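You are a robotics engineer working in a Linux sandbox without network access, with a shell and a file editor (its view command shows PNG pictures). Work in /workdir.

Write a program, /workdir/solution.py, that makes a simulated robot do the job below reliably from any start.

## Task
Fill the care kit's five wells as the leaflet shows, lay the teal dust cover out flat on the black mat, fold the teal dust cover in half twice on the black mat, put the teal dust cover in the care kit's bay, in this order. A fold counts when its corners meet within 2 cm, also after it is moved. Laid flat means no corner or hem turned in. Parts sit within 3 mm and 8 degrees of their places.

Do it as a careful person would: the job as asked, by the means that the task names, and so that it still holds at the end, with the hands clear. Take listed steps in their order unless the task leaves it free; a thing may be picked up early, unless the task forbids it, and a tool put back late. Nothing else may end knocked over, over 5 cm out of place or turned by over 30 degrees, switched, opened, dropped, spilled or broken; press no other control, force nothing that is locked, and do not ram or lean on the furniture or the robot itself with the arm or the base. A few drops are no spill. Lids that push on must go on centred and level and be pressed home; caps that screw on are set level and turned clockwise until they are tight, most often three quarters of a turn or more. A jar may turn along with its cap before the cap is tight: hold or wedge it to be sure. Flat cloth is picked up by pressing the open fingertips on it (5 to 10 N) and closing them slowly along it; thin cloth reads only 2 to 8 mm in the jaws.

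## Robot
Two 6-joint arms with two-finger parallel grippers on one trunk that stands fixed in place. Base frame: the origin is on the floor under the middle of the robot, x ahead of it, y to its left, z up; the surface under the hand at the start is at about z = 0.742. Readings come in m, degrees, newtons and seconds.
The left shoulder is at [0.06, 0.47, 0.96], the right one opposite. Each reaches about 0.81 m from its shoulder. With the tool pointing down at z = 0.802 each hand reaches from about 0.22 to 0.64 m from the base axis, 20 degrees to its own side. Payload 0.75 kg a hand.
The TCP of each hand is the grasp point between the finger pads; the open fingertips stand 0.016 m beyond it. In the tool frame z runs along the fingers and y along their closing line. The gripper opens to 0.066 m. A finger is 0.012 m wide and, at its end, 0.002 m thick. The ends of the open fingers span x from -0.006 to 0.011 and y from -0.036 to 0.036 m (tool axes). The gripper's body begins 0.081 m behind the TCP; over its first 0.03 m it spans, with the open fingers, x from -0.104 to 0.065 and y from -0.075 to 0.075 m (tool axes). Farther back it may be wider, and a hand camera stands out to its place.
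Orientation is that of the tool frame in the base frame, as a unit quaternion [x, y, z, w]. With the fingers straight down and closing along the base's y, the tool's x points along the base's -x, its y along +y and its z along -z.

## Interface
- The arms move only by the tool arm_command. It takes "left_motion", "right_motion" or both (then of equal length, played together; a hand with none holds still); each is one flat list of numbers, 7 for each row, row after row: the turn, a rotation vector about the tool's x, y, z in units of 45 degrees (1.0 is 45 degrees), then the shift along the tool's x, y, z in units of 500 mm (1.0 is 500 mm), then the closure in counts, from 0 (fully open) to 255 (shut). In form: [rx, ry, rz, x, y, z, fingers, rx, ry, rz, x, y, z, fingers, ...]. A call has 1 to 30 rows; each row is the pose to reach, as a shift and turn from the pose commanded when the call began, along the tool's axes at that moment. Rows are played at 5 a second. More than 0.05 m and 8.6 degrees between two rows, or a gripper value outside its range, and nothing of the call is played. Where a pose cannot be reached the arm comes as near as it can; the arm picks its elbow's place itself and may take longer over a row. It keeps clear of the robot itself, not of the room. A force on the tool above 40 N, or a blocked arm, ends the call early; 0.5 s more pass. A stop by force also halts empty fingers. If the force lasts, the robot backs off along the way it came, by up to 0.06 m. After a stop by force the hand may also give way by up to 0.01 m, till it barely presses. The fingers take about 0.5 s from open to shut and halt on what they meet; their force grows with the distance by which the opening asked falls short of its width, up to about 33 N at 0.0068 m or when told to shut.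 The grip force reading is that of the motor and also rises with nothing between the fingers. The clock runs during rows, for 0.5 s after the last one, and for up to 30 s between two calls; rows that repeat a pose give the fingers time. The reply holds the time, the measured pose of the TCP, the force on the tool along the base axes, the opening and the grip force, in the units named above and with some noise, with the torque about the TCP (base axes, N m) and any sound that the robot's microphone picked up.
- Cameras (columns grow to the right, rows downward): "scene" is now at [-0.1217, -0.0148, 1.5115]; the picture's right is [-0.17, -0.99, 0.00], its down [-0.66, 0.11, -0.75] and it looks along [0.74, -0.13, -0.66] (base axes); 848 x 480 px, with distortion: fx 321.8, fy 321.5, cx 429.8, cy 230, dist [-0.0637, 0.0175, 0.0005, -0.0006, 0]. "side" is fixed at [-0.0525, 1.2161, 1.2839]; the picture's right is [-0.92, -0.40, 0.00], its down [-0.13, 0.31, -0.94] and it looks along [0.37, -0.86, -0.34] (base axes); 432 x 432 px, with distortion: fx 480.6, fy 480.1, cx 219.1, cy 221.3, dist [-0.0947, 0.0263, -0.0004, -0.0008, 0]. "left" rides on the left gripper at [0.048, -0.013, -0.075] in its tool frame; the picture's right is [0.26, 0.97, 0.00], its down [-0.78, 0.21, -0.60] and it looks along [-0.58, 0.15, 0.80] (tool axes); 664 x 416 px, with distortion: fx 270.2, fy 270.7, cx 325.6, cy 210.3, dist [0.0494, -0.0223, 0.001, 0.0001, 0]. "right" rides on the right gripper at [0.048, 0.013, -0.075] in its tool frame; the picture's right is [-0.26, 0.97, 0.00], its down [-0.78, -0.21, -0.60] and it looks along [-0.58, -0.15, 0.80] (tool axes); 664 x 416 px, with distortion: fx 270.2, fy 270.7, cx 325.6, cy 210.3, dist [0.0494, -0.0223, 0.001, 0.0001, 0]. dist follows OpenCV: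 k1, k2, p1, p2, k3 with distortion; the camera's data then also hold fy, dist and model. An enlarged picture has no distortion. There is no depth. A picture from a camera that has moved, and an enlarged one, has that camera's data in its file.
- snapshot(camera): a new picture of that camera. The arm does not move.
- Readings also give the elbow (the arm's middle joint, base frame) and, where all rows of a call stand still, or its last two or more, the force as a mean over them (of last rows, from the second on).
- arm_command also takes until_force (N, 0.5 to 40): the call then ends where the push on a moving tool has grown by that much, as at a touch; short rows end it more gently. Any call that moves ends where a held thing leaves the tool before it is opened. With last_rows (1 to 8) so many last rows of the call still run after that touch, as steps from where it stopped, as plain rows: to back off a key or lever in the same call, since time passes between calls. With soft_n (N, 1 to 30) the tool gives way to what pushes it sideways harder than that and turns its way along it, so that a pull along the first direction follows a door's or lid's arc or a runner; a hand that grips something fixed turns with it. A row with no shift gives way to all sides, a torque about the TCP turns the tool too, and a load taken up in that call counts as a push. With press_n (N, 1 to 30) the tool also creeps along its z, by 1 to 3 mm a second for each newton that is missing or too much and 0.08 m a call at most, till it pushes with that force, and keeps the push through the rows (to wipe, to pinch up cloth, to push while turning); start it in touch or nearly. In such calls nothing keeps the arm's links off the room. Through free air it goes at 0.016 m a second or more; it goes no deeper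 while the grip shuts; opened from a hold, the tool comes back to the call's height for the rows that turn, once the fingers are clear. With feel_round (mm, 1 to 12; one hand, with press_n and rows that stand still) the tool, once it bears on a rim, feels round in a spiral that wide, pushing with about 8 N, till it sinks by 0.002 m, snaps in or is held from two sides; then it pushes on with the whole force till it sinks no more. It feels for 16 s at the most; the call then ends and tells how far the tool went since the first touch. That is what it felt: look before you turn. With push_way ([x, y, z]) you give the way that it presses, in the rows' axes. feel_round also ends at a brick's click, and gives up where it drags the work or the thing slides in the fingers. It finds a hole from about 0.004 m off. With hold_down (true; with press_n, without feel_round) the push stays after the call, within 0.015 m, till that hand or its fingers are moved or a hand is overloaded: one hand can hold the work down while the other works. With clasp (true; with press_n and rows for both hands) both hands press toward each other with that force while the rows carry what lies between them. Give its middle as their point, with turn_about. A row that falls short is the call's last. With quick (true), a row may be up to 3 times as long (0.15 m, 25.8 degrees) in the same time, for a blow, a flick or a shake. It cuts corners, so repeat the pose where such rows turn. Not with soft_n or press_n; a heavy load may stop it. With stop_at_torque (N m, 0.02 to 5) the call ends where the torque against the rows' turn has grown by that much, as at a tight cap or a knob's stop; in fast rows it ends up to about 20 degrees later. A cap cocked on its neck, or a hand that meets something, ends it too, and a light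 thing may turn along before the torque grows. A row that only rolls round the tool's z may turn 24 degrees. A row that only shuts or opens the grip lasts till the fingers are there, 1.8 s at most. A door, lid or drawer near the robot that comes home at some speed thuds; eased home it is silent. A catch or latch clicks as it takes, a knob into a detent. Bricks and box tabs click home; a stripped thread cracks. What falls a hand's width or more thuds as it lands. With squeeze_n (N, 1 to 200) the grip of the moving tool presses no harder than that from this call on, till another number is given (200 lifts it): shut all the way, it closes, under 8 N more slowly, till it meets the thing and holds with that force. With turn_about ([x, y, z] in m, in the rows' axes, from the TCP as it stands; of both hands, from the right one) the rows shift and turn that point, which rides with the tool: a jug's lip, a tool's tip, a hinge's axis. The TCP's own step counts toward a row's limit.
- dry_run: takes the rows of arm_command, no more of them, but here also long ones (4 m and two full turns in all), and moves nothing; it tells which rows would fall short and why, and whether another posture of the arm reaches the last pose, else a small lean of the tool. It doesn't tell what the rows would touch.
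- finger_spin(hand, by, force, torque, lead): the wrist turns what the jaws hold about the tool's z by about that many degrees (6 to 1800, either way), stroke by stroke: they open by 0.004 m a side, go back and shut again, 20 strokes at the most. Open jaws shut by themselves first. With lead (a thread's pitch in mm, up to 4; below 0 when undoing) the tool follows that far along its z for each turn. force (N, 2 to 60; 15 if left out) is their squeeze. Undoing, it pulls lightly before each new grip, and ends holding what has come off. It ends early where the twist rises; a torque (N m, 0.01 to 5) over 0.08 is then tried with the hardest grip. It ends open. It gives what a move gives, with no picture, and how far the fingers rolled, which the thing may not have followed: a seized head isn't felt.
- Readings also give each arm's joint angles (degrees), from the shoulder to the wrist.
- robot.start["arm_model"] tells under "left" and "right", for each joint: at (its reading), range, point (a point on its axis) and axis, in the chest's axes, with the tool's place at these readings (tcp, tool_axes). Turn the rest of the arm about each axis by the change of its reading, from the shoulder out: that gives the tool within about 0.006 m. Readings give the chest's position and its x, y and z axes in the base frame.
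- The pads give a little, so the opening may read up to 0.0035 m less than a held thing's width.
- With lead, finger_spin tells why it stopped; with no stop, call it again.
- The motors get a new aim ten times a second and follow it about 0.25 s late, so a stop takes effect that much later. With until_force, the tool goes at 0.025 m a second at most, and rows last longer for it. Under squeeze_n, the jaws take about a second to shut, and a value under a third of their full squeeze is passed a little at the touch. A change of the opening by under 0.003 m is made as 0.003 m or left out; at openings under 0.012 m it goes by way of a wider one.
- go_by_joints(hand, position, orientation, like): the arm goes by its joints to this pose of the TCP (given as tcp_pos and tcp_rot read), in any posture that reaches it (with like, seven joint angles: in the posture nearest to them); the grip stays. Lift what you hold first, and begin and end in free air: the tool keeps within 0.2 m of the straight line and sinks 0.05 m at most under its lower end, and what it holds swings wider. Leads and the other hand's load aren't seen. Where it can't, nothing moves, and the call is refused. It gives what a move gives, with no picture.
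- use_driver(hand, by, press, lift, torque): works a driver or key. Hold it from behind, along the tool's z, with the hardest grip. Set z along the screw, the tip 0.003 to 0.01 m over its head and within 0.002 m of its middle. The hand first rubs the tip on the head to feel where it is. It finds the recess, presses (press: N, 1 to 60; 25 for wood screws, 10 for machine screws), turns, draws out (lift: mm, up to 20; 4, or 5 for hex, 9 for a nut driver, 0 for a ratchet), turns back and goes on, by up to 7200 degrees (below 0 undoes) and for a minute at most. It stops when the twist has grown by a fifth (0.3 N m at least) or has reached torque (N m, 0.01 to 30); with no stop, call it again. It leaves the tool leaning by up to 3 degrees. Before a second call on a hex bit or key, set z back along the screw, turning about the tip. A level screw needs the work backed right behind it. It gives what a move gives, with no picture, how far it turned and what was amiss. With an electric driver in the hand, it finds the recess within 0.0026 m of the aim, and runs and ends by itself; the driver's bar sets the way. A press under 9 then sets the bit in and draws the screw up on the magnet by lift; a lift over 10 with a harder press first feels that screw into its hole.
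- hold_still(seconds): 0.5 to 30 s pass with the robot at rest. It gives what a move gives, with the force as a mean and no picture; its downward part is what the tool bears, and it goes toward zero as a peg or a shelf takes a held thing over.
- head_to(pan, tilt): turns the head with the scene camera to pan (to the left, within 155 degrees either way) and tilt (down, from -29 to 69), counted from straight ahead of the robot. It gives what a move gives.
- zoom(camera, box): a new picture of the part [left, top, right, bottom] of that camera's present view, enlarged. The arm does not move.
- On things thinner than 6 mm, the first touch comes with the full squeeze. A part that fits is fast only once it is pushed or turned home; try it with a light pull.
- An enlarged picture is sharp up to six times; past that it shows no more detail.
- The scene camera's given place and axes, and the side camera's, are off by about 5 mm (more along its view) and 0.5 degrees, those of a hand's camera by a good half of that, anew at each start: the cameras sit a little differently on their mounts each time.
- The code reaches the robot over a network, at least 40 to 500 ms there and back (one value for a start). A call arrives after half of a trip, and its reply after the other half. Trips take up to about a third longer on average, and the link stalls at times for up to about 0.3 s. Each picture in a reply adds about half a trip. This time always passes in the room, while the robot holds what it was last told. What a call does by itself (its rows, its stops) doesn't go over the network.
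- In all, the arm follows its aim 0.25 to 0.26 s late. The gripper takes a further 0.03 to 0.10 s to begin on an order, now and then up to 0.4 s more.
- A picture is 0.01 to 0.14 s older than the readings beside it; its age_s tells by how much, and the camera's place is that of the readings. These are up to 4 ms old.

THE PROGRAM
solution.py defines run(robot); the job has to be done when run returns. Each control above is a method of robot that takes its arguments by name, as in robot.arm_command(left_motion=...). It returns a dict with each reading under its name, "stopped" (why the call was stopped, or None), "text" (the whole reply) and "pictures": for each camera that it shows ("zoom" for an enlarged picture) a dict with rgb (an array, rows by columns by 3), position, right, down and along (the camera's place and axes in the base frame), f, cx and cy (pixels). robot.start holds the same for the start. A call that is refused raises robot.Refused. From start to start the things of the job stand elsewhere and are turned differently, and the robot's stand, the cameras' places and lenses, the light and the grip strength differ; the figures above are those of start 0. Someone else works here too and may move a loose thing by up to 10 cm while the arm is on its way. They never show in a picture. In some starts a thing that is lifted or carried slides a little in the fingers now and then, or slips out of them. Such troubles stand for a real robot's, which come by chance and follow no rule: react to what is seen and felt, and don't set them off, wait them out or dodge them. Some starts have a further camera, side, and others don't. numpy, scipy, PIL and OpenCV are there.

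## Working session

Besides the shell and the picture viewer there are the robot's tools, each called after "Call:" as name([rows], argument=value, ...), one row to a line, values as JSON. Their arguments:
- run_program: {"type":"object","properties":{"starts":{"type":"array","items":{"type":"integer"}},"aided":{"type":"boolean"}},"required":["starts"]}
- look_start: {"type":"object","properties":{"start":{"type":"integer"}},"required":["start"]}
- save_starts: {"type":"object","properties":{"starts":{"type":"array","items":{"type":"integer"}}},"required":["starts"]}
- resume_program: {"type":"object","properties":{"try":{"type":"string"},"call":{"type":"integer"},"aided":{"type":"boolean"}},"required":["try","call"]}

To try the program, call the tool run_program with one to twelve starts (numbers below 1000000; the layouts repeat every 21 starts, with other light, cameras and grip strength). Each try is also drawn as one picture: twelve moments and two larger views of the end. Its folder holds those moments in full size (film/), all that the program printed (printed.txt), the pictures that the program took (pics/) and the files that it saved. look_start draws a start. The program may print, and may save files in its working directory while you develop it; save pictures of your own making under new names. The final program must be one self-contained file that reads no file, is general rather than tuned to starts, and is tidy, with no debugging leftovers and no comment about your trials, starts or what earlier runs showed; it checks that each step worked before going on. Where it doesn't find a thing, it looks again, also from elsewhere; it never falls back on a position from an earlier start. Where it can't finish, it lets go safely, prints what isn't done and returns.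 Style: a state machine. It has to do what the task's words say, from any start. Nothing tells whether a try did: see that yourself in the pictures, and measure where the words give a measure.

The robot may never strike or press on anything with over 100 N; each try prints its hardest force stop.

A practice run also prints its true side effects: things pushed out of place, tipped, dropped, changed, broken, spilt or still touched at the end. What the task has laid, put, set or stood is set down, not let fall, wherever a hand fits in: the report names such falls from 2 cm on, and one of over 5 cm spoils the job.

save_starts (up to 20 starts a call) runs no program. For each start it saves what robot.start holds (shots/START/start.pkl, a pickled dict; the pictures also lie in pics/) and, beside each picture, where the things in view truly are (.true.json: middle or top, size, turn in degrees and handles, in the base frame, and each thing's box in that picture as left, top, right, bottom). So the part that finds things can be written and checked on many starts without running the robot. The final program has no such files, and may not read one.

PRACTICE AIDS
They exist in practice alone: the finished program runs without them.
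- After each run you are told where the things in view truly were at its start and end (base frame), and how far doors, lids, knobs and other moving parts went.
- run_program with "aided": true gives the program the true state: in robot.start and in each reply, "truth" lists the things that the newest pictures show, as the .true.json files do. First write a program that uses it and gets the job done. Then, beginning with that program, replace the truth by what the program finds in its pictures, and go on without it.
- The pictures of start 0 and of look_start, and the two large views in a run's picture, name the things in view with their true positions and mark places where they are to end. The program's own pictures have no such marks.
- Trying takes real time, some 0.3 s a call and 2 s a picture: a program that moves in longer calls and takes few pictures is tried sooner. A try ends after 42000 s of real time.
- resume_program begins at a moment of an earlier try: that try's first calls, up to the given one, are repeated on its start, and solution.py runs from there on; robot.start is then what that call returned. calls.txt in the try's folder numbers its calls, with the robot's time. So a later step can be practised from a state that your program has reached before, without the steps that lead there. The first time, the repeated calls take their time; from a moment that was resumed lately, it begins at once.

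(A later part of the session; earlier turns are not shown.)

View /workdir/pics/a.png

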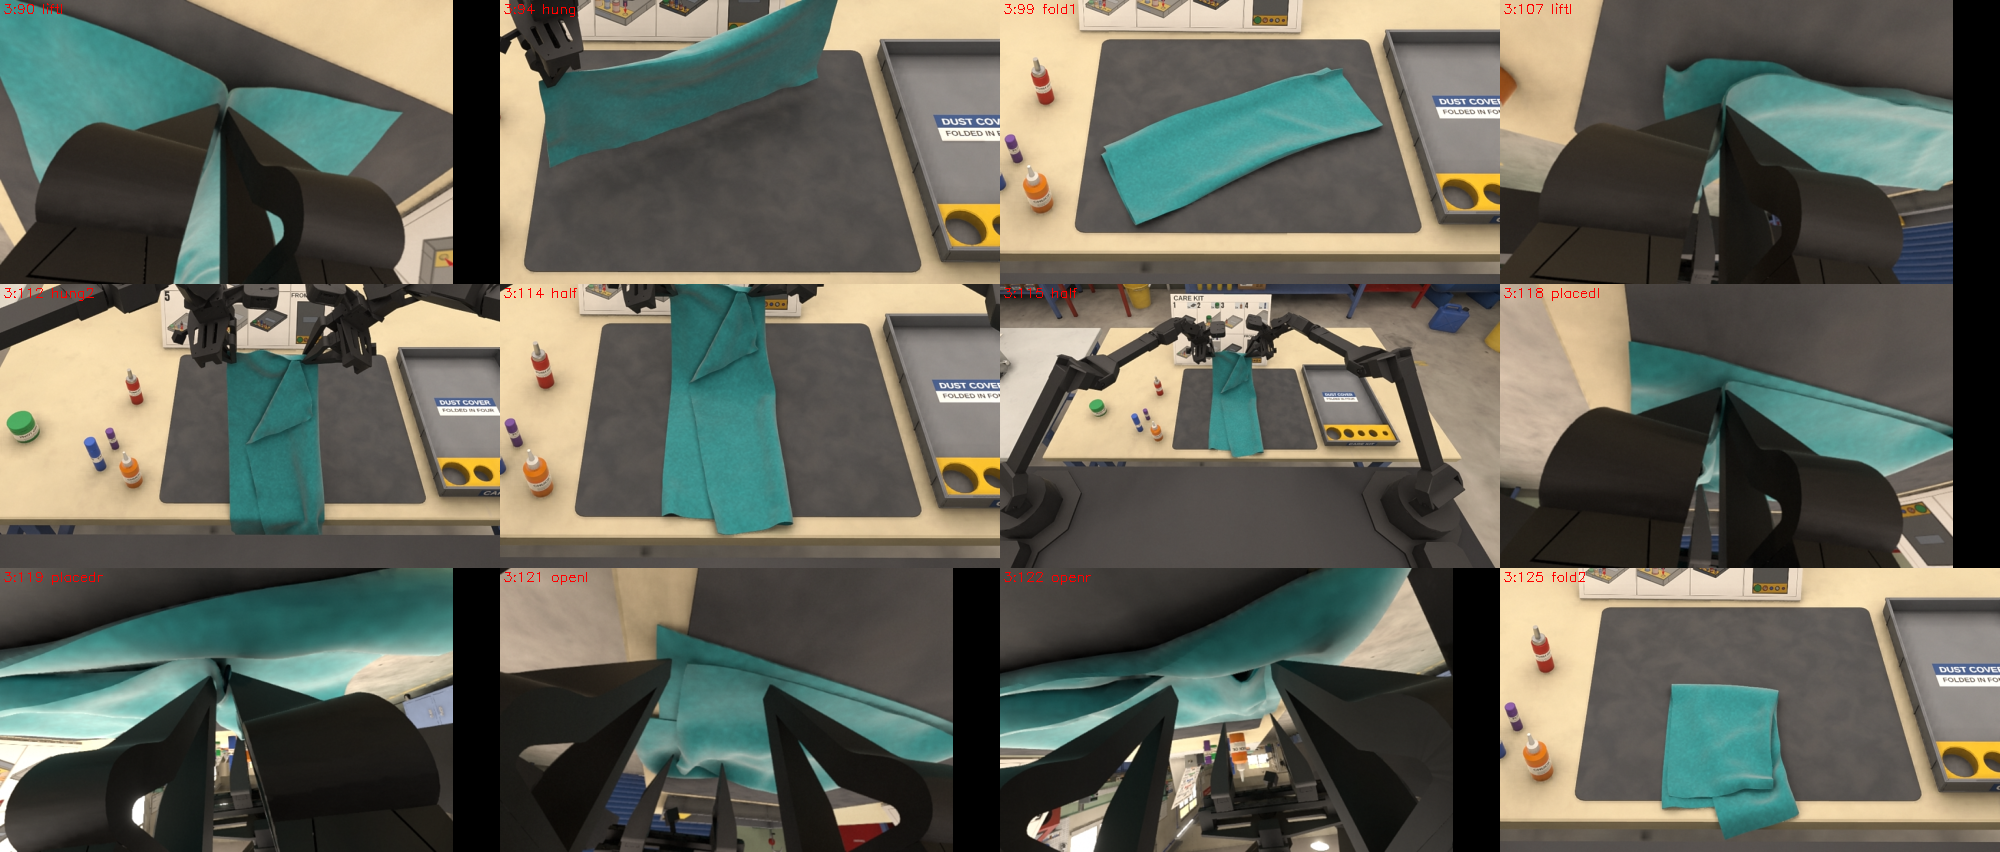

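View /workdir/start0/pics/000_side.png

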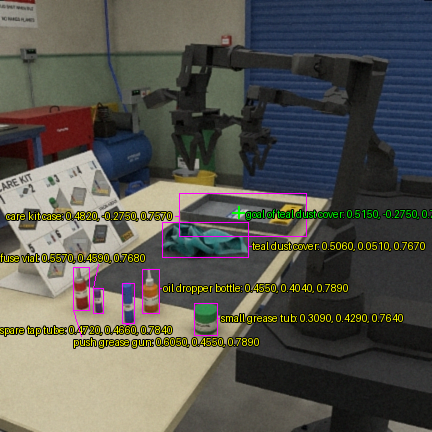

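```bash
cd /workdir; ls dev; wc -l dev/*.py
```

```text
004_start0.pkl
004_start3.pkl
a1.py
a2.py
a3.py
a4.py
a5.py
a6.py
a7.py
cache
devkit.py
drawc.py
edge0.py
exp1.py
exp10.py
exp2.py
exp3.py
exp4.py
exp5.py
exp6.py
exp7.py
exp8.py
exp9.py
kin0.py
lib0.py
mk.sh
mock.py
mock10.py
mock8.py
mock9.py
off.py
old
p1_base.py
p2_arm.py
p3_survey.py
p4_plan.py
p6_cloth.py
p7_pinch.py
p8_job.py
p8b.txt
run10.py
run8.py
run9.py
t.py
view.py
vis0.py
    12 dev/a1.py
    19 dev/a2.py
    30 dev/a3.py
    25 dev/a4.py
    41 dev/a5.py
    20 dev/a6.py
    22 dev/a7.py
   119 dev/devkit.py
    18 dev/drawc.py
    41 dev/edge0.py
    29 dev/exp1.py
   117 dev/exp10.py
    34 dev/exp2.py
    41 dev/exp3.py
    50 dev/exp4.py
    43 dev/exp5.py
     7 dev/exp6.py
    44 dev/exp7.py
    85 dev/exp8.py
   121 dev/exp9.py
    20 dev/kin0.py
    40 dev/lib0.py
    74 dev/mock.py
    24 dev/mock10.py
    24 dev/mock8.py
    24 dev/mock9.py
    13 dev/off.py
   166 dev/p1_base.py
   311 dev/p2_arm.py
   181 dev/p3_survey.py
   114 dev/p4_plan.py
   135 dev/p6_cloth.py
   159 dev/p7_pinch.py
   306 dev/p8_job.py
    19 dev/run10.py
    11 dev/run8.py
    12 dev/run9.py
     7 dev/t.py
    20 dev/view.py
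    37 dev/vis0.py
  2615 total
```

```bash
cd /workdir/dev; cat p1_base.py p2_arm.py
```

```text
"""Packs a care kit with two arms: five containers into their wells, then the dust cover, spread and folded, into the bay."""
import collections
import copy
import itertools
import math

import cv2
import numpy as np
from scipy import ndimage
from scipy.optimize import least_squares, minimize
from scipy.spatial.transform import Rotation

HANDS = ("left", "right")
SIDE = {"left": 1.0, "right": -1.0}
OTHER = {"left": "right", "right": "left"}
UP = np.array([0.0, 0.0, 1.0])

MAT_Z = 0.742
TABLE_Z = MAT_Z - 0.002
MAT_HALF = np.array([0.2, 0.25])
FULL_OPENING = 0.066
TIP = np.array([0.003, 0.0, 0.016])  # middle of the fingers' ends, in the tool frame


class Trouble(Exception):
    """A step did not work."""


# ---------------------------------------------------------------- geometry

def unit(v):
    v = np.asarray(v, float)
    return v / np.maximum(np.linalg.norm(v, axis=-1, keepdims=True), 1e-12)


def length(v):
    return np.linalg.norm(v, axis=-1)


def rot(vector):
    return cv2.Rodrigues(np.asarray(vector, float))[0]


def rotvec(matrix):
    return Rotation.from_matrix(matrix).as_rotvec()


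def cross(a, b):
    return a[..., [1, 2, 0]] * b[..., [2, 0, 1]] - a[..., [2, 0, 1]] * b[..., [1, 2, 0]]


def at(xy, z):
    """Points of the plane, set at height z."""
    xy = np.asarray(xy, float)[..., :2]
    return np.concatenate([xy, np.broadcast_to(np.asarray(z, float)[..., None], xy.shape[:-1] + (1,))], -1)


def heading(v):
    return math.degrees(math.atan2(v[1], v[0]))


def way(degrees):
    return np.array([math.cos(math.radians(degrees)), math.sin(math.radians(degrees))])


def wrap(degrees, period=360.0):
    return (degrees + period / 2) % period - period / 2


def normal_of(v):
    """The plane vector turned a quarter turn to the left."""
    v = np.asarray(v, float)
    return np.stack([-v[..., 1], v[..., 0]], -1)


def attitude(azimuth, tilt=0.0, bank=0.0):
    """Tool axes: fingers down, swung by tilt toward the azimuth and by bank to its left; jaws close across it."""
    a, t, b = np.radians([azimuth, tilt, bank])
    return rot([0, 0, a]) @ rot([b, 0, 0]) @ rot([0, -t, 0]) @ np.diag([-1.0, 1.0, -1.0])


class Camera:
    """One picture, with its lens and pose."""

    def __init__(self, picture):
        self.rgb = picture["rgb"]
        self.pos = np.array(picture["position"], float)
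        u, _, v = np.linalg.svd(np.array([picture["right"], picture["down"], picture["along"]], float).T)
        self.axes = u @ v
        self.focal = np.array([picture["f"], picture.get("fy", picture["f"])], float)
        self.centre = np.array([picture["cx"], picture["cy"]], float)
        self.lens = np.array(picture.get("dist", np.zeros(5)), float)
        self.size = np.array(self.rgb.shape[1::-1])

    def placed(self, axes, pos):
        other = copy.copy(self)
        other.axes, other.pos = axes, pos
        return other

    def _distort(self, x, y):
        k1, k2, p1, p2, k3 = self.lens
        r2 = np.minimum(x * x + y * y, 3.0)
        gain = 1 + r2 * (k1 + r2 * (k2 + r2 * k3))
        return x * gain + 2 * p1 * x * y + p2 * (r2 + 2 * x * x), y * gain + p1 * (r2 + 2 * y * y) + 2 * p2 * x * y

    def pixel(self, points):
        local = (np.asarray(points, float) - self.pos) @ self.axes
        depth = np.maximum(local[..., 2], 1e-3)
        return np.stack(self._distort(local[..., 0] / depth, local[..., 1] / depth), -1) * self.focal + self.centre

    def local_ray(self, pixels):
        seen = (np.asarray(pixels, float) - self.centre) / self.focal
        x, y = seen[..., 0], seen[..., 1]
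        for _ in range(6):
            dx, dy = self._distort(x, y)
            x, y = x + seen[..., 0] - dx, y + seen[..., 1] - dy
        return unit(np.stack([x, y, np.ones_like(x)], -1))

    def ray(self, pixels):
        return self.local_ray(pixels) @ self.axes.T

    def ground(self, pixels, z):
        ray = self.ray(pixels)
        return self.pos + ray * ((z - self.pos[2]) / ray[..., 2])[..., None]

    def shows(self, points, margin=0.0):
        pixels = self.pixel(points)
        ahead = (np.asarray(points) - self.pos) @ self.axes[:, 2] > 0.02
        return ahead & (pixels >= margin).all(-1) & (pixels <= self.size - 1 - margin).all(-1)

    def light(self):
        """The picture in linear light."""
        return (self.rgb.astype(np.float32) / 255) ** 2.2


def sample(image, pixels, outside=np.nan, order=1):
    return ndimage.map_coordinates(image, [pixels[..., 1], pixels[..., 0]], order=order, cval=outside, output=float)


class Grid:
    """A raster over the table: rows run along x, columns along y."""

    def __init__(self, low, high, cell):
        self.low, self.cell = np.asarray(low, float), cell
        self.shape = tuple(np.ceil((np.asarray(high) - self.low) / cell).astype(int))
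        self.xy = self.place(np.stack(np.indices(self.shape), -1))

    def place(self, index):
        return self.low + np.asarray(index, float) * self.cell

    def index(self, xy):
        return (np.asarray(xy, float)[..., :2] - self.low) / self.cell

    def read(self, image, xy, outside=0.0, order=0):
        return sample(image, np.atleast_2d(self.index(xy))[..., ::-1], outside, order)

    def view(self, camera, z, image=None):
        """The camera's picture (or an image of its size), laid onto the plane at height z."""
        pixels = camera.pixel(at(self.xy, z)).astype(np.float32)
        return cv2.remap(camera.rgb if image is None else image, pixels[..., 0], pixels[..., 1], cv2.INTER_LINEAR)

    def fill(self, polygon):
        mask = np.zeros(self.shape, np.uint8)
        cv2.fillPoly(mask, [np.round(self.index(polygon)[:, ::-1] * 16).astype(np.int32)], 1, shift=4)
        return mask > 0


# ---------------------------------------------------------------- arms

JOINTS = [0, 1, 3, 4, 5, 6]
WRIST_BACK = 0.2  # from the TCP back to the wrist
ELBOW_STRAIGHT = math.radians(11)


class Arm:
    """Kinematics of one arm, as its motors read it and as it truly stands.

    The fit holds: six joint offsets, a turn and a shift of the arm's foot, a turn and a shift of the
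    hand camera on its mount, and the flex of elbow and wrist under the arm's weight.
    """

    FIT_MEAN = np.r_[np.zeros(18), -0.001, -0.002]
    FIT_SPREAD = np.r_[[0.02, 0.01, 0.01, 0.06, 0.02, 0.02], [0.008] * 3, [0.008] * 3, [0.004] * 3, [0.002] * 3,
                       0.0005, 0.001]

    def __init__(self, name, start):
        model, chest = start["arm_model"][name], np.array(start["chest position"], float)
        frame = np.array(start["chest axes"], float).T
        self.name = name
        self.zero = np.radians(np.array(model["at"], float)[JOINTS])
        self.limits = np.radians(np.array(model["range"], float)[JOINTS])
        self.points = np.array(model["point"], float)[JOINTS] @ frame.T + chest
        self.axes = unit(np.array(model["axis"], float)[JOINTS]) @ frame.T
        self.tcp = frame @ model["tcp"] + chest
        self.tool = Rotation.from_matrix(frame @ np.array(model["tool_axes"], float).T).as_matrix()
        self.shoulder = self.points[1]
        self.fit = self.FIT_MEAN.copy()
        self.grip = 0.0
        self.read(start)
        self.aim, self.adrift = self.q.copy(), True

    def read(self, reply):
        rough = np.radians(np.array(reply[self.name + "_joint angles"], float)[JOINTS])
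        self.read_pos = np.array(reply[self.name + "_tcp_pos"], float)
        pos, axes, points, ways = self.chain(rough)
        shift = self.jacobian(pos, points, ways)[:3]
        self.q = rough + shift.T @ np.linalg.solve(shift @ shift.T + 1e-3 * np.eye(3), self.read_pos - pos)
        self.read_axes = self.chain(self.q)[1]
        self.opening = reply[self.name + "_width"]
        self.force = np.array(reply[self.name + "_wrist_force"], float)

    def chain(self, q):
        """Tool pose, joint places and joint axes for the joint angles q."""
        turn, shift = np.eye(3), np.zeros(3)
        points, ways = np.empty((6, 3)), np.empty((6, 3))
        for j in range(6):
            points[j], ways[j] = turn @ self.points[j] + shift, turn @ self.axes[j]
            turn = turn @ rot(self.axes[j] * (q[j] - self.zero[j]))
            shift = points[j] - turn @ self.points[j]
        return turn @ self.tcp + shift, turn @ self.tool, points, ways

    @staticmethod
    def jacobian(pos, points, ways):
        return np.vstack([cross(ways, pos - points).T, ways.T])

    @staticmethod
    def load(pos, points, ways):
        """Rough torque of the arm's own weight on each joint."""
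        middles = np.array([points[1] + points[2], points[2] + points[4], points[4] + pos]) / 2
        carried = np.array([[1, 1, 1], [1, 1, 1], [0, 1, 1], [0, 0, 1], [0, 0, 1], [0, 0, 1]]) * [7.8, 7.8, 8.8]
        lever = carried @ middles - carried.sum(1)[:, None] * points
        return lever[:, 0] * ways[:, 1] - lever[:, 1] * ways[:, 0]

    def true_chain(self, q, fit=None):
        fit = self.fit if fit is None else fit
        pos, _, points, ways = self.chain(q)
        flex = self.load(pos, points, ways) * [0, 0, fit[18], 0, fit[19], 0]
        pos, axes, points, ways = self.chain(q + fit[:6] + flex)
        turn = rot(fit[6:9])
        shift = self.shoulder + fit[9:12] - turn @ self.shoulder
        return turn @ pos + shift, turn @ axes, points @ turn.T + shift, ways @ turn.T

    @property
    def pose(self):
        return self.true_chain(self.q)[:2]

    @property
    def tip(self):
        pos, axes = self.pose
        return pos + axes @ TIP

    def camera_pose(self, q, mount, fit=None):
        """True pose of the hand camera, whose stated place in the tool frame is mount."""
        fit = self.fit if fit is None else fit
        pos, axes = self.true_chain(q, fit)[:2]
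        return axes @ rot(fit[12:15]) @ mount[0], pos + axes @ (mount[1] + fit[15:18])

    def solve(self, pos, axes, q):
        """Joint readings, near q, at which the tool truly has this pose; None where it is out of reach."""
        q = np.array(q, float)
        for _ in range(25):
            now, now_axes, points, ways = self.true_chain(q)
            error = np.r_[pos - now, cv2.Rodrigues(axes @ now_axes.T)[0].ravel()]
            if abs(error).max() < 5e-5:
                free = (q > self.limits[:, 0] + 0.05).all() and (q < self.limits[:, 1] - 0.05).all()
                return q if free and q[2] > ELBOW_STRAIGHT + 0.15 else None
            jac = self.jacobian(now, points, ways)
            step = np.linalg.solve(jac.T @ jac + 1e-6 * np.eye(6), jac.T @ error)
            q += step * min(1.0, 0.4 / abs(step).max())
        return None

    def stretch(self, pos, axes):
        """Distance from the shoulder to the wrist, with a surcharge for a low wrist; beyond 0.59 it is out of reach."""
        wrist = pos - WRIST_BACK * axes[:, 2] - self.shoulder
        return length(wrist) + 0.27 * max(-wrist[2], 0.0)

    def bearing(self, pos):
        return heading(np.asarray(pos)[:2] - self.shoulder[:2])

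    def guess(self, pos, axes):
        """Joint angles near the pose, with the elbow up and the forearm not rolled."""
        side, wrist = SIDE[self.name], pos - WRIST_BACK * axes[:, 2] - self.shoulder
        bearing = heading(wrist)
        half = math.acos(min(length(wrist) / 0.606, 0.99))
        rise = math.atan2(wrist[2], length(wrist[:2]))
        lift, bend = math.pi / 2 - rise - half - ELBOW_STRAIGHT, 2 * half + ELBOW_STRAIGHT
        tilt = math.atan2(axes[:2, 2] @ way(bearing), -axes[2, 2])
        roll = wrap(heading(axes[:2, 1]) - 90 - bearing)
        return np.array([-side * math.radians(bearing), lift, bend, 0.0, math.pi - lift - bend - tilt,
                         side * math.radians(roll)])

    def posture(self, pos, axes):
        """Joint readings for the pose, or None."""
        if not 0.2 < self.stretch(pos, axes) < 0.6:
            return None
        return self.solve(pos, axes, self.guess(pos, axes))

    def play(self, q):
        """How far each joint sags beyond its aim, and how far friction lets it trail."""
        pos, _, points, ways = self.chain(q)
        load = self.load(pos, points, ways)
        sag = np.array([0, 0.18 * load[1], 0.1 * load[2], 0, 0, 0])
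        trail = np.array([0.16, 0.35 + 0.1 * abs(load[1]), 0.45, 0.22, 0.25, 0.25])
        return np.radians(sag), np.radians(trail)


def tip_pose(tip, axes):
    """The tool pose that puts the fingers' ends at tip."""
    return np.asarray(tip, float) - axes @ TIP, axes


def blend(start, goal, share):
    """The pose part of the way between two poses."""
    return start[0] + (goal[0] - start[0]) * share, start[1] @ rot(rotvec(start[1].T @ goal[1]) * share)


def counts(opening):
    return float(np.clip(255 * (1 - opening / FULL_OPENING), 0, 255))


class Rig:
    """The robot's controls, in true coordinates and with the joints' sag and friction made up for."""

    def __init__(self, robot):
        self.robot = robot
        self.arms = {name: Arm(name, robot.start) for name in HANDS}
        self.stopped = None
        self.head_turn, self.head_shift = np.eye(3), np.zeros(3)
        self.head = None

    def __getitem__(self, name):
        return self.arms[name]

    def note(self, reply):
        for arm in self.arms.values():
            arm.read(reply)
        self.stopped = reply["stopped"]
        return reply

    def wait(self, seconds):
        self.note(self.robot.hold_still(seconds=seconds))

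    def jump(self, name, q):
        """Goes to a posture by the joints, in free air; after it the arm's aim is known exactly."""
        arm = self[name]
        aim = q - arm.play(q)[0]
        pos, axes = arm.chain(aim)[:2]
        like = np.insert(np.degrees(aim), 2, 0.0)
        self.note(self.robot.go_by_joints(hand=name, position=pos.tolist(), like=like.tolist(),
                                          orientation=Rotation.from_matrix(axes).as_quat().tolist()))
        arm.aim, arm.adrift = aim, False

    def send(self, tracks, **options):
        """Plays rows of joint aims and a grip, one list for each hand. False if the robot stopped early."""
        rows = {name: [np.r_[self[name].aim, self[name].grip]] for name in tracks}
        for k in range(len(next(iter(tracks.values())))):
            parts = 1
            for name, track in tracks.items():
                before, after = self[name].chain(rows[name][-1]), self[name].chain(track[k])
                turn = math.degrees(length(rotvec(before[1].T @ after[1])))
                parts = max(parts, math.ceil(length(after[0] - before[0]) / 0.048), math.ceil(turn / 8.3))
            for name, track in tracks.items():
                rows[name] += list(np.linspace(rows[name][-1], track[k], parts + 1)[1:])
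        total = len(next(iter(rows.values()))) - 1
        size = math.ceil(total / math.ceil(total / 30))
        for first in range(1, total + 1, size):
            motions = {}
            for name, track in rows.items():
                arm = self[name]
                origin, frame = arm.chain(arm.aim)[:2]
                motions[name + "_motion"] = flat = []
                for row in track[first:first + size]:
                    pos, axes = arm.chain(row)[:2]
                    flat += np.r_[np.degrees(rotvec(frame.T @ axes)) / 45, (pos - origin) @ frame / 0.5, row[6]].tolist()
            self.note(self.robot.arm_command(**motions, **options))
            for name, track in rows.items():
                arm, last = self[name], track[first:first + size][-1]
                arm.aim, arm.grip = last[:6], last[6]
                if self.stopped:
                    arm.aim, arm.adrift = arm.q - arm.play(arm.q)[0], True
            if self.stopped:
                return False
        return True

    def trace(self, paths, speed, spin, begin=None):
        """Joint readings, row by row, that take each hand along its path of poses; the hands keep in step."""
        postures = {name: [begin[name] if begin else self[name].q] for name in paths}
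        now = {name: self[name].true_chain(postures[name][0])[:2] for name in paths}
        legs = len(next(iter(paths.values())))
        spans = []
        for leg in range(legs):
            span = 1e-6
            for name, path in paths.items():
                start, goal = path[leg - 1] if leg else now[name], path[leg]
                span = max(span, length(goal[0] - start[0]) / speed,
                           math.degrees(length(rotvec(start[1].T @ goal[1]))) / spin)
            spans.append(span)
        times = np.r_[0, np.cumsum(spans)]
        for moment in np.linspace(0, times[-1], max(1, math.ceil(times[-1] / 0.2)) + 1)[1:]:
            leg = min(int(np.searchsorted(times, moment)) - 1, legs - 1)
            for name, path in paths.items():
                pose = blend(path[leg - 1] if leg else now[name], path[leg], (moment - times[leg]) / spans[leg])
                q = self[name].solve(*pose, postures[name][-1])
                if q is None:
                    raise Trouble(f"the {name} hand cannot reach {np.round(pose[0], 3)}")
                postures[name].append(q)
        return postures

    def aims(self, name, postures, opening=None):
        """Rows that lead each joint by as much as it will trail."""
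        arm, rows = self[name], []
        grips = np.linspace(arm.grip, arm.grip if opening is None else counts(opening), len(postures))[1:]
        for before, q, closure in zip(postures, postures[1:], grips):
            sag, trail = arm.play(q)
            rows.append(np.r_[q - sag + trail * np.clip((q - before) / 0.0008, -1, 1), closure])
        return rows

    def move(self, paths, speed=0.18, spin=36.0, opening=None, **options):
        """Takes hands along straight legs through the given true poses. False if the robot stopped early."""
        return self.follow(self.trace(paths, speed, spin), opening, **options)

    def follow(self, postures, opening=None, **options):
        openings = opening if isinstance(opening, dict) else dict.fromkeys(postures, opening)
        return self.send({name: self.aims(name, track, openings[name]) for name, track in postures.items()}, **options)

    def settle(self, goals, within=0.0008, tries=4):
        """Works off what is left between the hands and their goals, in free air."""
        for _ in range(tries):
            tracks = {}
            for name, goal in goals.items():
                arm = self[name]
                q = arm.solve(*goal, arm.q)
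                if q is None or (length(arm.pose[0] - goal[0]) < within and abs(q - arm.q).max() < 0.012):
                    continue
                sag, trail = arm.play(arm.q)
                error = q - arm.q
                lead = (arm.aim + sag - arm.q) * np.sign(error)
                lead = np.where(lead > 0.5 * trail, np.minimum(lead, 2 * trail), 0.85 * trail)
                aim = np.where(abs(error) > 0.0006, q - sag + lead * np.sign(error), arm.aim)
                tracks[name] = [np.r_[aim, arm.grip]]
            if not tracks or not self.send(tracks):
                return

    def jaws(self, names, opening, rows=1, **options):
        """Changes the opening over so many rows while the arms hold their aims."""
        tracks = {name: [np.r_[self[name].aim, closure]
                         for closure in np.linspace(self[name].grip, counts(opening), rows + 1)[1:]] for name in names}
        return self.send(tracks, **options)

    def turn_head(self, pan, tilt):
        self.note(self.robot.head_to(pan=pan, tilt=tilt))
        self.wait(0.5)

    def _true_camera(self, name, picture):
        camera = Camera(picture)
        if name == "scene":
            return camera.placed(camera.axes @ self.head_turn, camera.pos + camera.axes @ self.head_shift)
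        arm = self[name]
        camera.mount = arm.read_axes.T @ camera.axes, (camera.pos - arm.read_pos) @ arm.read_axes
        camera.q, camera.opening = arm.q, arm.opening
        camera.axes, camera.pos = arm.camera_pose(arm.q, camera.mount)
        return camera

    def look(self, name):
        camera = self._true_camera(name, self.robot.snapshot(camera=name)["pictures"][name])
        if name == "scene":
            self.head = camera
        return camera

    def enlarge(self, points, margin=6):
        """An enlarged picture from the head camera that holds all these points."""
        pixels = self.head.pixel(points)
        low = np.clip(pixels.min(0) - margin, 0, self.head.size - 21)
        high = np.clip(pixels.max(0) + margin, low + 20, self.head.size - 1)
        reply = self.robot.zoom(camera="scene", box=[int(v) for v in (*low, *high)])
        return self._true_camera("scene", reply["pictures"]["zoom"])
```

```bash
cd /workdir/dev; cat p4_plan.py p7_pinch.py
```

```text
# ---------------------------------------------------------------- keeping clear of things

def box_points(low, high, step=0.025):
    """Points on the faces of a box."""
    axes = [np.linspace(a, b, max(2, round((b - a) / step) + 1)) for a, b in zip(low, high)]
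    points = np.stack(np.meshgrid(*axes), -1).reshape(-1, 3)
    return points[(np.isclose(points, low) | np.isclose(points, high)).any(1)]


HAND_BOXES = np.array([[[-0.104, -0.075, -0.13], [0.065, 0.075, -0.081]],  # gripper body
                       [[0.034, -0.028, -0.09], [0.063, 0.028, -0.06]],  # hand camera
                       [[-0.04, -0.04, -0.24], [0.04, 0.04, -0.13]]])  # wrist
BODY_POINTS = np.vstack([box_points(*box) for box in HAND_BOXES])


def finger_points(opening):
    depth = np.array([0.0, 0.008, 0.018, 0.03, 0.045, 0.06, 0.08])
    return np.vstack([np.c_[TIP[0] + sx * (0.006 + 0.2 * depth),
                            sy * (opening / 2 + outer * (0.003 + 0.4 * depth)), TIP[2] - depth]
                      for sx in (-1, 0, 1) for sy in (-1, 1) for outer in (0, 1)])


class Block:
    """Something that stands on the table: a rounded rectangle in plan, up to a height."""

    def __init__(self, centre, top, radius=0.0, half=(0.0, 0.0), turn=0.0):
        self.centre, self.top, self.radius, self.half = np.array(centre[:2], float), top, radius, np.array(half, float)
        self.axes = np.array([way(turn), way(turn + 90)])

    def aside(self, xy):
        """Distance in plan."""
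        return length(np.maximum(abs((xy[..., :2] - self.centre) @ self.axes.T) - self.half, 0)) - self.radius

    def gap(self, points):
        aside, above = self.aside(points), points[..., 2] - self.top
        return np.hypot(np.maximum(aside, 0), np.maximum(above, 0)) + np.minimum(np.maximum(aside, above), 0)


def least_gap(blocks, points):
    return min((float(block.gap(points).min()) for block in blocks), default=1.0)


def hand_gap(pose, opening, blocks):
    """The least distance from the hand to the blocks, and from all of it but the fingers to the mat."""
    body = pose[0] + BODY_POINTS @ pose[1].T
    fingers = pose[0] + finger_points(opening) @ pose[1].T
    return min(body[:, 2].min() - MAT_Z, least_gap(blocks, np.vstack([body, fingers])))


def forearm_gap(arm, q, blocks):
    points = arm.true_chain(q)[2]
    line = np.linspace(points[2], points[4], 8)
    return min(line[:, 2].min() - MAT_Z, least_gap(blocks, line)) - 0.045


def between_hands(first, second, opening=0.03):
    """The least distance between two hands."""
    if length(first[0] - second[0]) > 0.55:
        return 0.1
    gaps = []
    for one, two in ((first, second), (second, first)):
        local = (one[0] + np.vstack([BODY_POINTS, finger_points(opening)]) @ one[1].T - two[0]) @ two[1]
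        for low, high in HAND_BOXES:
            gaps.append(length(np.maximum(np.maximum(low - local, local - high), 0)).min())
    return min(min(gaps), length(first[0] - second[0]) - opening - 0.02)


def leaned(arm, tip, axes, stretch=0.575):
    """The pose with the fingers' ends at tip, its axes swung away from the shoulder just enough to reach there."""
    pivot = at(-normal_of(way(arm.bearing(tip))), 0.0)
    poses = [tip_pose(tip, rot(pivot * math.radians(swing)) @ axes) for swing in range(0, 112, 2)]
    stretches = np.array([arm.stretch(*pose) for pose in poses])
    return poses[int(np.argmax(stretches <= max(stretch, stretches.min())))]


def lifted(arm, pose, z):
    """The pose, raised to at least this height of the fingers' ends."""
    tip = pose[0] + pose[1] @ TIP
    return leaned(arm, at(tip, z), pose[1], max(0.585, arm.stretch(*pose))) if tip[2] < z else pose


def travel(rig, goals, blocks, opening=None, floor=0.9):
    """Takes empty hands up, across and down to their goal poses."""
    for name in goals:
        arm = rig[name]
        if arm.adrift:
            rig.move({name: [lifted(arm, arm.pose, floor)]})
            rig.jump(name, arm.q)
    best = None
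    for height in (floor, floor + 0.07, floor + 0.15):
        try:
            rise = rig.trace({name: [lifted(rig[name], rig[name].pose, height)] for name in goals}, 0.2, 38)
            above = {name: rig[name].posture(*lifted(rig[name], goal, height)) for name, goal in goals.items()}
            if any(q is None for q in above.values()):
                continue
            descent = rig.trace({name: [goal] for name, goal in goals.items()}, 0.18, 38, above)
        except Trouble:
            continue
        rows = 1 + int(max(np.max(abs(above[name] - rise[name][-1]) / np.radians([4.5, 5, 7, 8, 8, 8])) for name in goals))
        across = {name: np.linspace(rise[name][-1], above[name], rows + 1) for name in goals}
        gap = 1.0
        for k in range(0, rows + 1, 2):
            poses = {name: rig[name].true_chain(across[name][k] if name in goals else rig[name].q)[:2] for name in HANDS}
            gap = min([gap, between_hands(*poses.values())] + [hand_gap(poses[name], 0.05, blocks) for name in goals])
        if best is None or gap > best[0]:
            best = gap, {name: rise[name][:-1] + list(across[name]) + descent[name][1:] for name in goals}
        if gap > 0.025:
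            break
    if best is None or best[0] < 0.005:
        raise Trouble("there is no clear way for the hand")
    if not rig.follow(best[1], opening):
        raise Trouble(f"the hand was stopped on its way: {rig.stopped}")


# ---------------------------------------------------------------- handling the cloth

STIFFNESS = np.array([340.0, 340.0, 340.0, 100.0, 100.0, 100.0])  # N m a radian, for each joint
PRESS = 7.0
LAYER = 0.002


class Slip(Trouble):
    """What a hand held has left it."""


class Pinch:
    """Where and how a hand pinches cloth.

    layers counts the cloth under the finger on the tool's -y and +y side; still is the side (-1 or 1) whose
    finger stays put while the other sweeps, or 0 if both move.
    """

    def __init__(self, point, azimuth, tilt, opening, layers, still=0, cost=0.0):
        self.point, self.azimuth, self.tilt, self.opening = np.array(point[:2], float), azimuth, tilt, opening
        self.layers, self.still, self.cost = layers, still, cost
        self.base = MAT_Z

    def pose(self, rise=0.0, opening=None):
        """The tool's pose once the jaws have closed to this opening."""
        opening = max(self.opening if opening is None else opening, 2 * LAYER * max(self.layers))
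        low, high = (max(LAYER * count - 0.001, 0.0006) for count in self.layers)
        bank = float(np.clip((high - low) / opening, -0.12, 0.12))
        centre = self.point + self.still * way(self.azimuth + 90) * (self.opening - opening) / 2
        level = (low + high) / 2 + self.still * (high - low - bank * opening) / 2
        level += 0.005 * abs(math.sin(math.radians(self.tilt)))
        return tip_pose(at(centre, self.base + level + rise), attitude(self.azimuth, self.tilt, math.degrees(bank)))


def azimuth_of(axes):
    return heading(axes[:, 1]) - 90


def upright(arm, tip, azimuth):
    """The pose with the fingers' ends at tip, as upright as the reach and as near the azimuth as the wrist allows."""
    bearing = arm.bearing(tip)
    return leaned(arm, np.asarray(tip, float), attitude(bearing + np.clip(wrap(azimuth - bearing), -120, 120)))


def pinch_options(arm, point, jaw_way, opening, layers, still, blocks, cost=0.0):
    """The ways, best first, in which the arm can pinch with jaws that close along jaw_way."""
    options = []
    for flip in (1, -1):
        azimuth = jaw_way - 90 * flip
        swing = wrap(azimuth - arm.bearing(point))
        for tilt in (-40, -34, -28, -20, -10, 0, 10, 20, 28, 34, 40) if abs(swing) < 145 else ():
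            plan = Pinch(point, azimuth, tilt, opening, layers[::flip], still * flip)
            stretch = [arm.stretch(*plan.pose(0.0, width)) for width in (opening, 0.0)]
            plan.cost = cost + (tilt / 25) ** 2 + (swing / 80) ** 2 + max(0, max(stretch) - 0.57) * 80
            if min(stretch) > 0.24 and max(stretch) < 0.588:
                options.append(plan)
    for plan in sorted(options, key=lambda plan: plan.cost):
        if hand_gap(plan.pose(), opening, blocks) > 0.005:
            q = arm.posture(*plan.pose())
            if q is not None and abs(q[5]) < 2.6 and abs(q[4]) > 0.3 and forearm_gap(arm, q, blocks) > 0.01:
                yield plan


def plan_pinch(arm, outline, spot, jaw_way, blocks, weight=1.0):
    """The best way for this arm to pinch the cloth at the spot, with jaws closing about along jaw_way; or None."""
    plans = []
    for off in sorted(range(-60, 61, 10), key=abs):
        cost = weight * (off / 20) ** 2
        if all(cost < plan.cost for plan in plans):
            point, opening = outline.bite(spot, jaw_way + off, 0.056)
            layers = (outline.inside(point + np.outer([-1, 1], way(jaw_way + off)) * opening / 2) > 0).astype(int)
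            plans += itertools.islice(pinch_options(arm, point, jaw_way + off, opening, layers, layers[1] - layers[0],
                                                    blocks, cost), 1)
    return min(plans, key=lambda plan: plan.cost, default=None)


def plan_tip_pinch(arm, outline, tip, blocks):
    """A pinch astride a pointed tip, or across the edge of a blunt one."""
    pointed = tip.angle < 118
    spot = tip.point + tip.inward * (0.022 if tip.angle < 85 else 0.016)
    return plan_pinch(arm, outline, spot, heading(tip.inward) + 90 * pointed, blocks, weight=1.0 if pointed else 0.3)


def holds(arm):
    return arm.grip > 250 and arm.opening > 0.0003


def pressed(rig, postures, openings, forces):
    """Rows that follow the postures while the jaws change and the fingertips press down with these forces."""
    tracks = {}
    for name, track in postures.items():
        tracks[name] = rig.aims(name, track, openings.get(name))
        for row, q, force in zip(tracks[name], track[1:], np.linspace(*forces, len(track))[1:]):
            pos, _, points, ways = rig[name].chain(q)
            row[:6] -= force * Arm.jacobian(pos, points, ways)[2] / STIFFNESS
    return tracks


def touch_down(rig, poses, force):
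    """Lowers the fingertips to these poses and presses; returns the postures at which they touch."""
    descent = rig.trace({name: [pose] for name, pose in poses.items()}, 0.035, 36)
    tracks = pressed(rig, descent, {}, (0.0, 0.0))
    for name, track in tracks.items():
        pos, _, points, ways = rig[name].chain(descent[name][-1])
        track.append(track[-1] - np.r_[force * Arm.jacobian(pos, points, ways)[2] / STIFFNESS, 0])
    rig.send(tracks)
    return {name: track[-1] for name, track in descent.items()}


def pinch(rig, plans, blocks):
    """Presses the open fingertips down, closes them slowly and lifts a little; returns the hands that hold cloth."""
    travel(rig, {name: plan.pose(0.035) for name, plan in plans.items()}, blocks,
           {name: plan.opening for name, plan in plans.items()})
    hook("hover", rig, plans)
    postures = {name: [q] for name, q in touch_down(rig, {name: plan.pose() for name, plan in plans.items()}, PRESS).items()}
    hook("down", rig, plans)
    for share in np.linspace(1, 0, 17)[1:]:
        for name, plan in plans.items():
            q = rig[name].solve(*plan.pose(0.0, share * plan.opening), postures[name][-1])
            postures[name].append(postures[name][-1] if q is None else q)
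    tracks = pressed(rig, postures, dict.fromkeys(plans, 0.0), (PRESS, 0.7 * PRESS))
    while tracks and not rig.send(tracks):
        done = max(int(min(np.interp(-rig[name].opening, [-plan.opening, 0], [0, 16]) for name, plan in plans.items())),
                   20 - len(next(iter(tracks.values()))))
        tracks = {name: track[done - 16:] for name, track in tracks.items()} if done < 16 else None
    hook("shut", rig, plans)
    rig.jaws(plans, 0.0)
    for _ in range(3):
        if rig.move({name: [plan.pose(0.035, 0.0)] for name, plan in plans.items()}, speed=0.05, opening=0.0):
            break
    hook("lift", rig, plans)
    return [name for name in plans if holds(rig[name])]


def carry(rig, paths, speed=0.13):
    """Moves hands that hold something, and goes on after a stop as long as they still hold it."""
    postures = rig.trace(paths, speed, 36)
    for _ in range(4):
        arrived = rig.follow(postures)
        if not all(holds(rig[name]) for name in paths):
            raise Slip("the load slipped out of the fingers")
        if arrived:
            return
        done = int(np.argmin(sum(length(np.array(track) - rig[name].q) for name, track in postures.items())))
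        postures = {name: [rig[name].q] + track[min(done + 1, len(track) - 1):] for name, track in postures.items()}
    raise Trouble(f"the hand keeps being stopped: {rig.stopped}")


def let_go(rig, aways, opening=0.03):
    """Opens the jaws, each toward the given direction while its other finger stays put, and lifts them clear."""
    starts = {}
    for name, away in aways.items():
        axes = rig[name].pose[1]
        shift = axes[:, 1] * float(np.clip(3 * (at(away, 0.0) @ axes[:, 1]), -1, 1)) * opening / 2
        starts[name] = rig[name].tip + at(shift, max(shift[2], 0.0) + 0.001), axes
    rig.move({name: [leaned(rig[name], tip, axes, 0.588)] for name, (tip, axes) in starts.items()}, 0.02, opening=opening)
    rig.move({name: [leaned(rig[name], tip + at(aways[name] * out, up), axes, 0.588) for out, up in ((0.004, 0.025), (0.01, 0.06))]
              for name, (tip, axes) in starts.items()}, speed=0.08, opening=opening)
```

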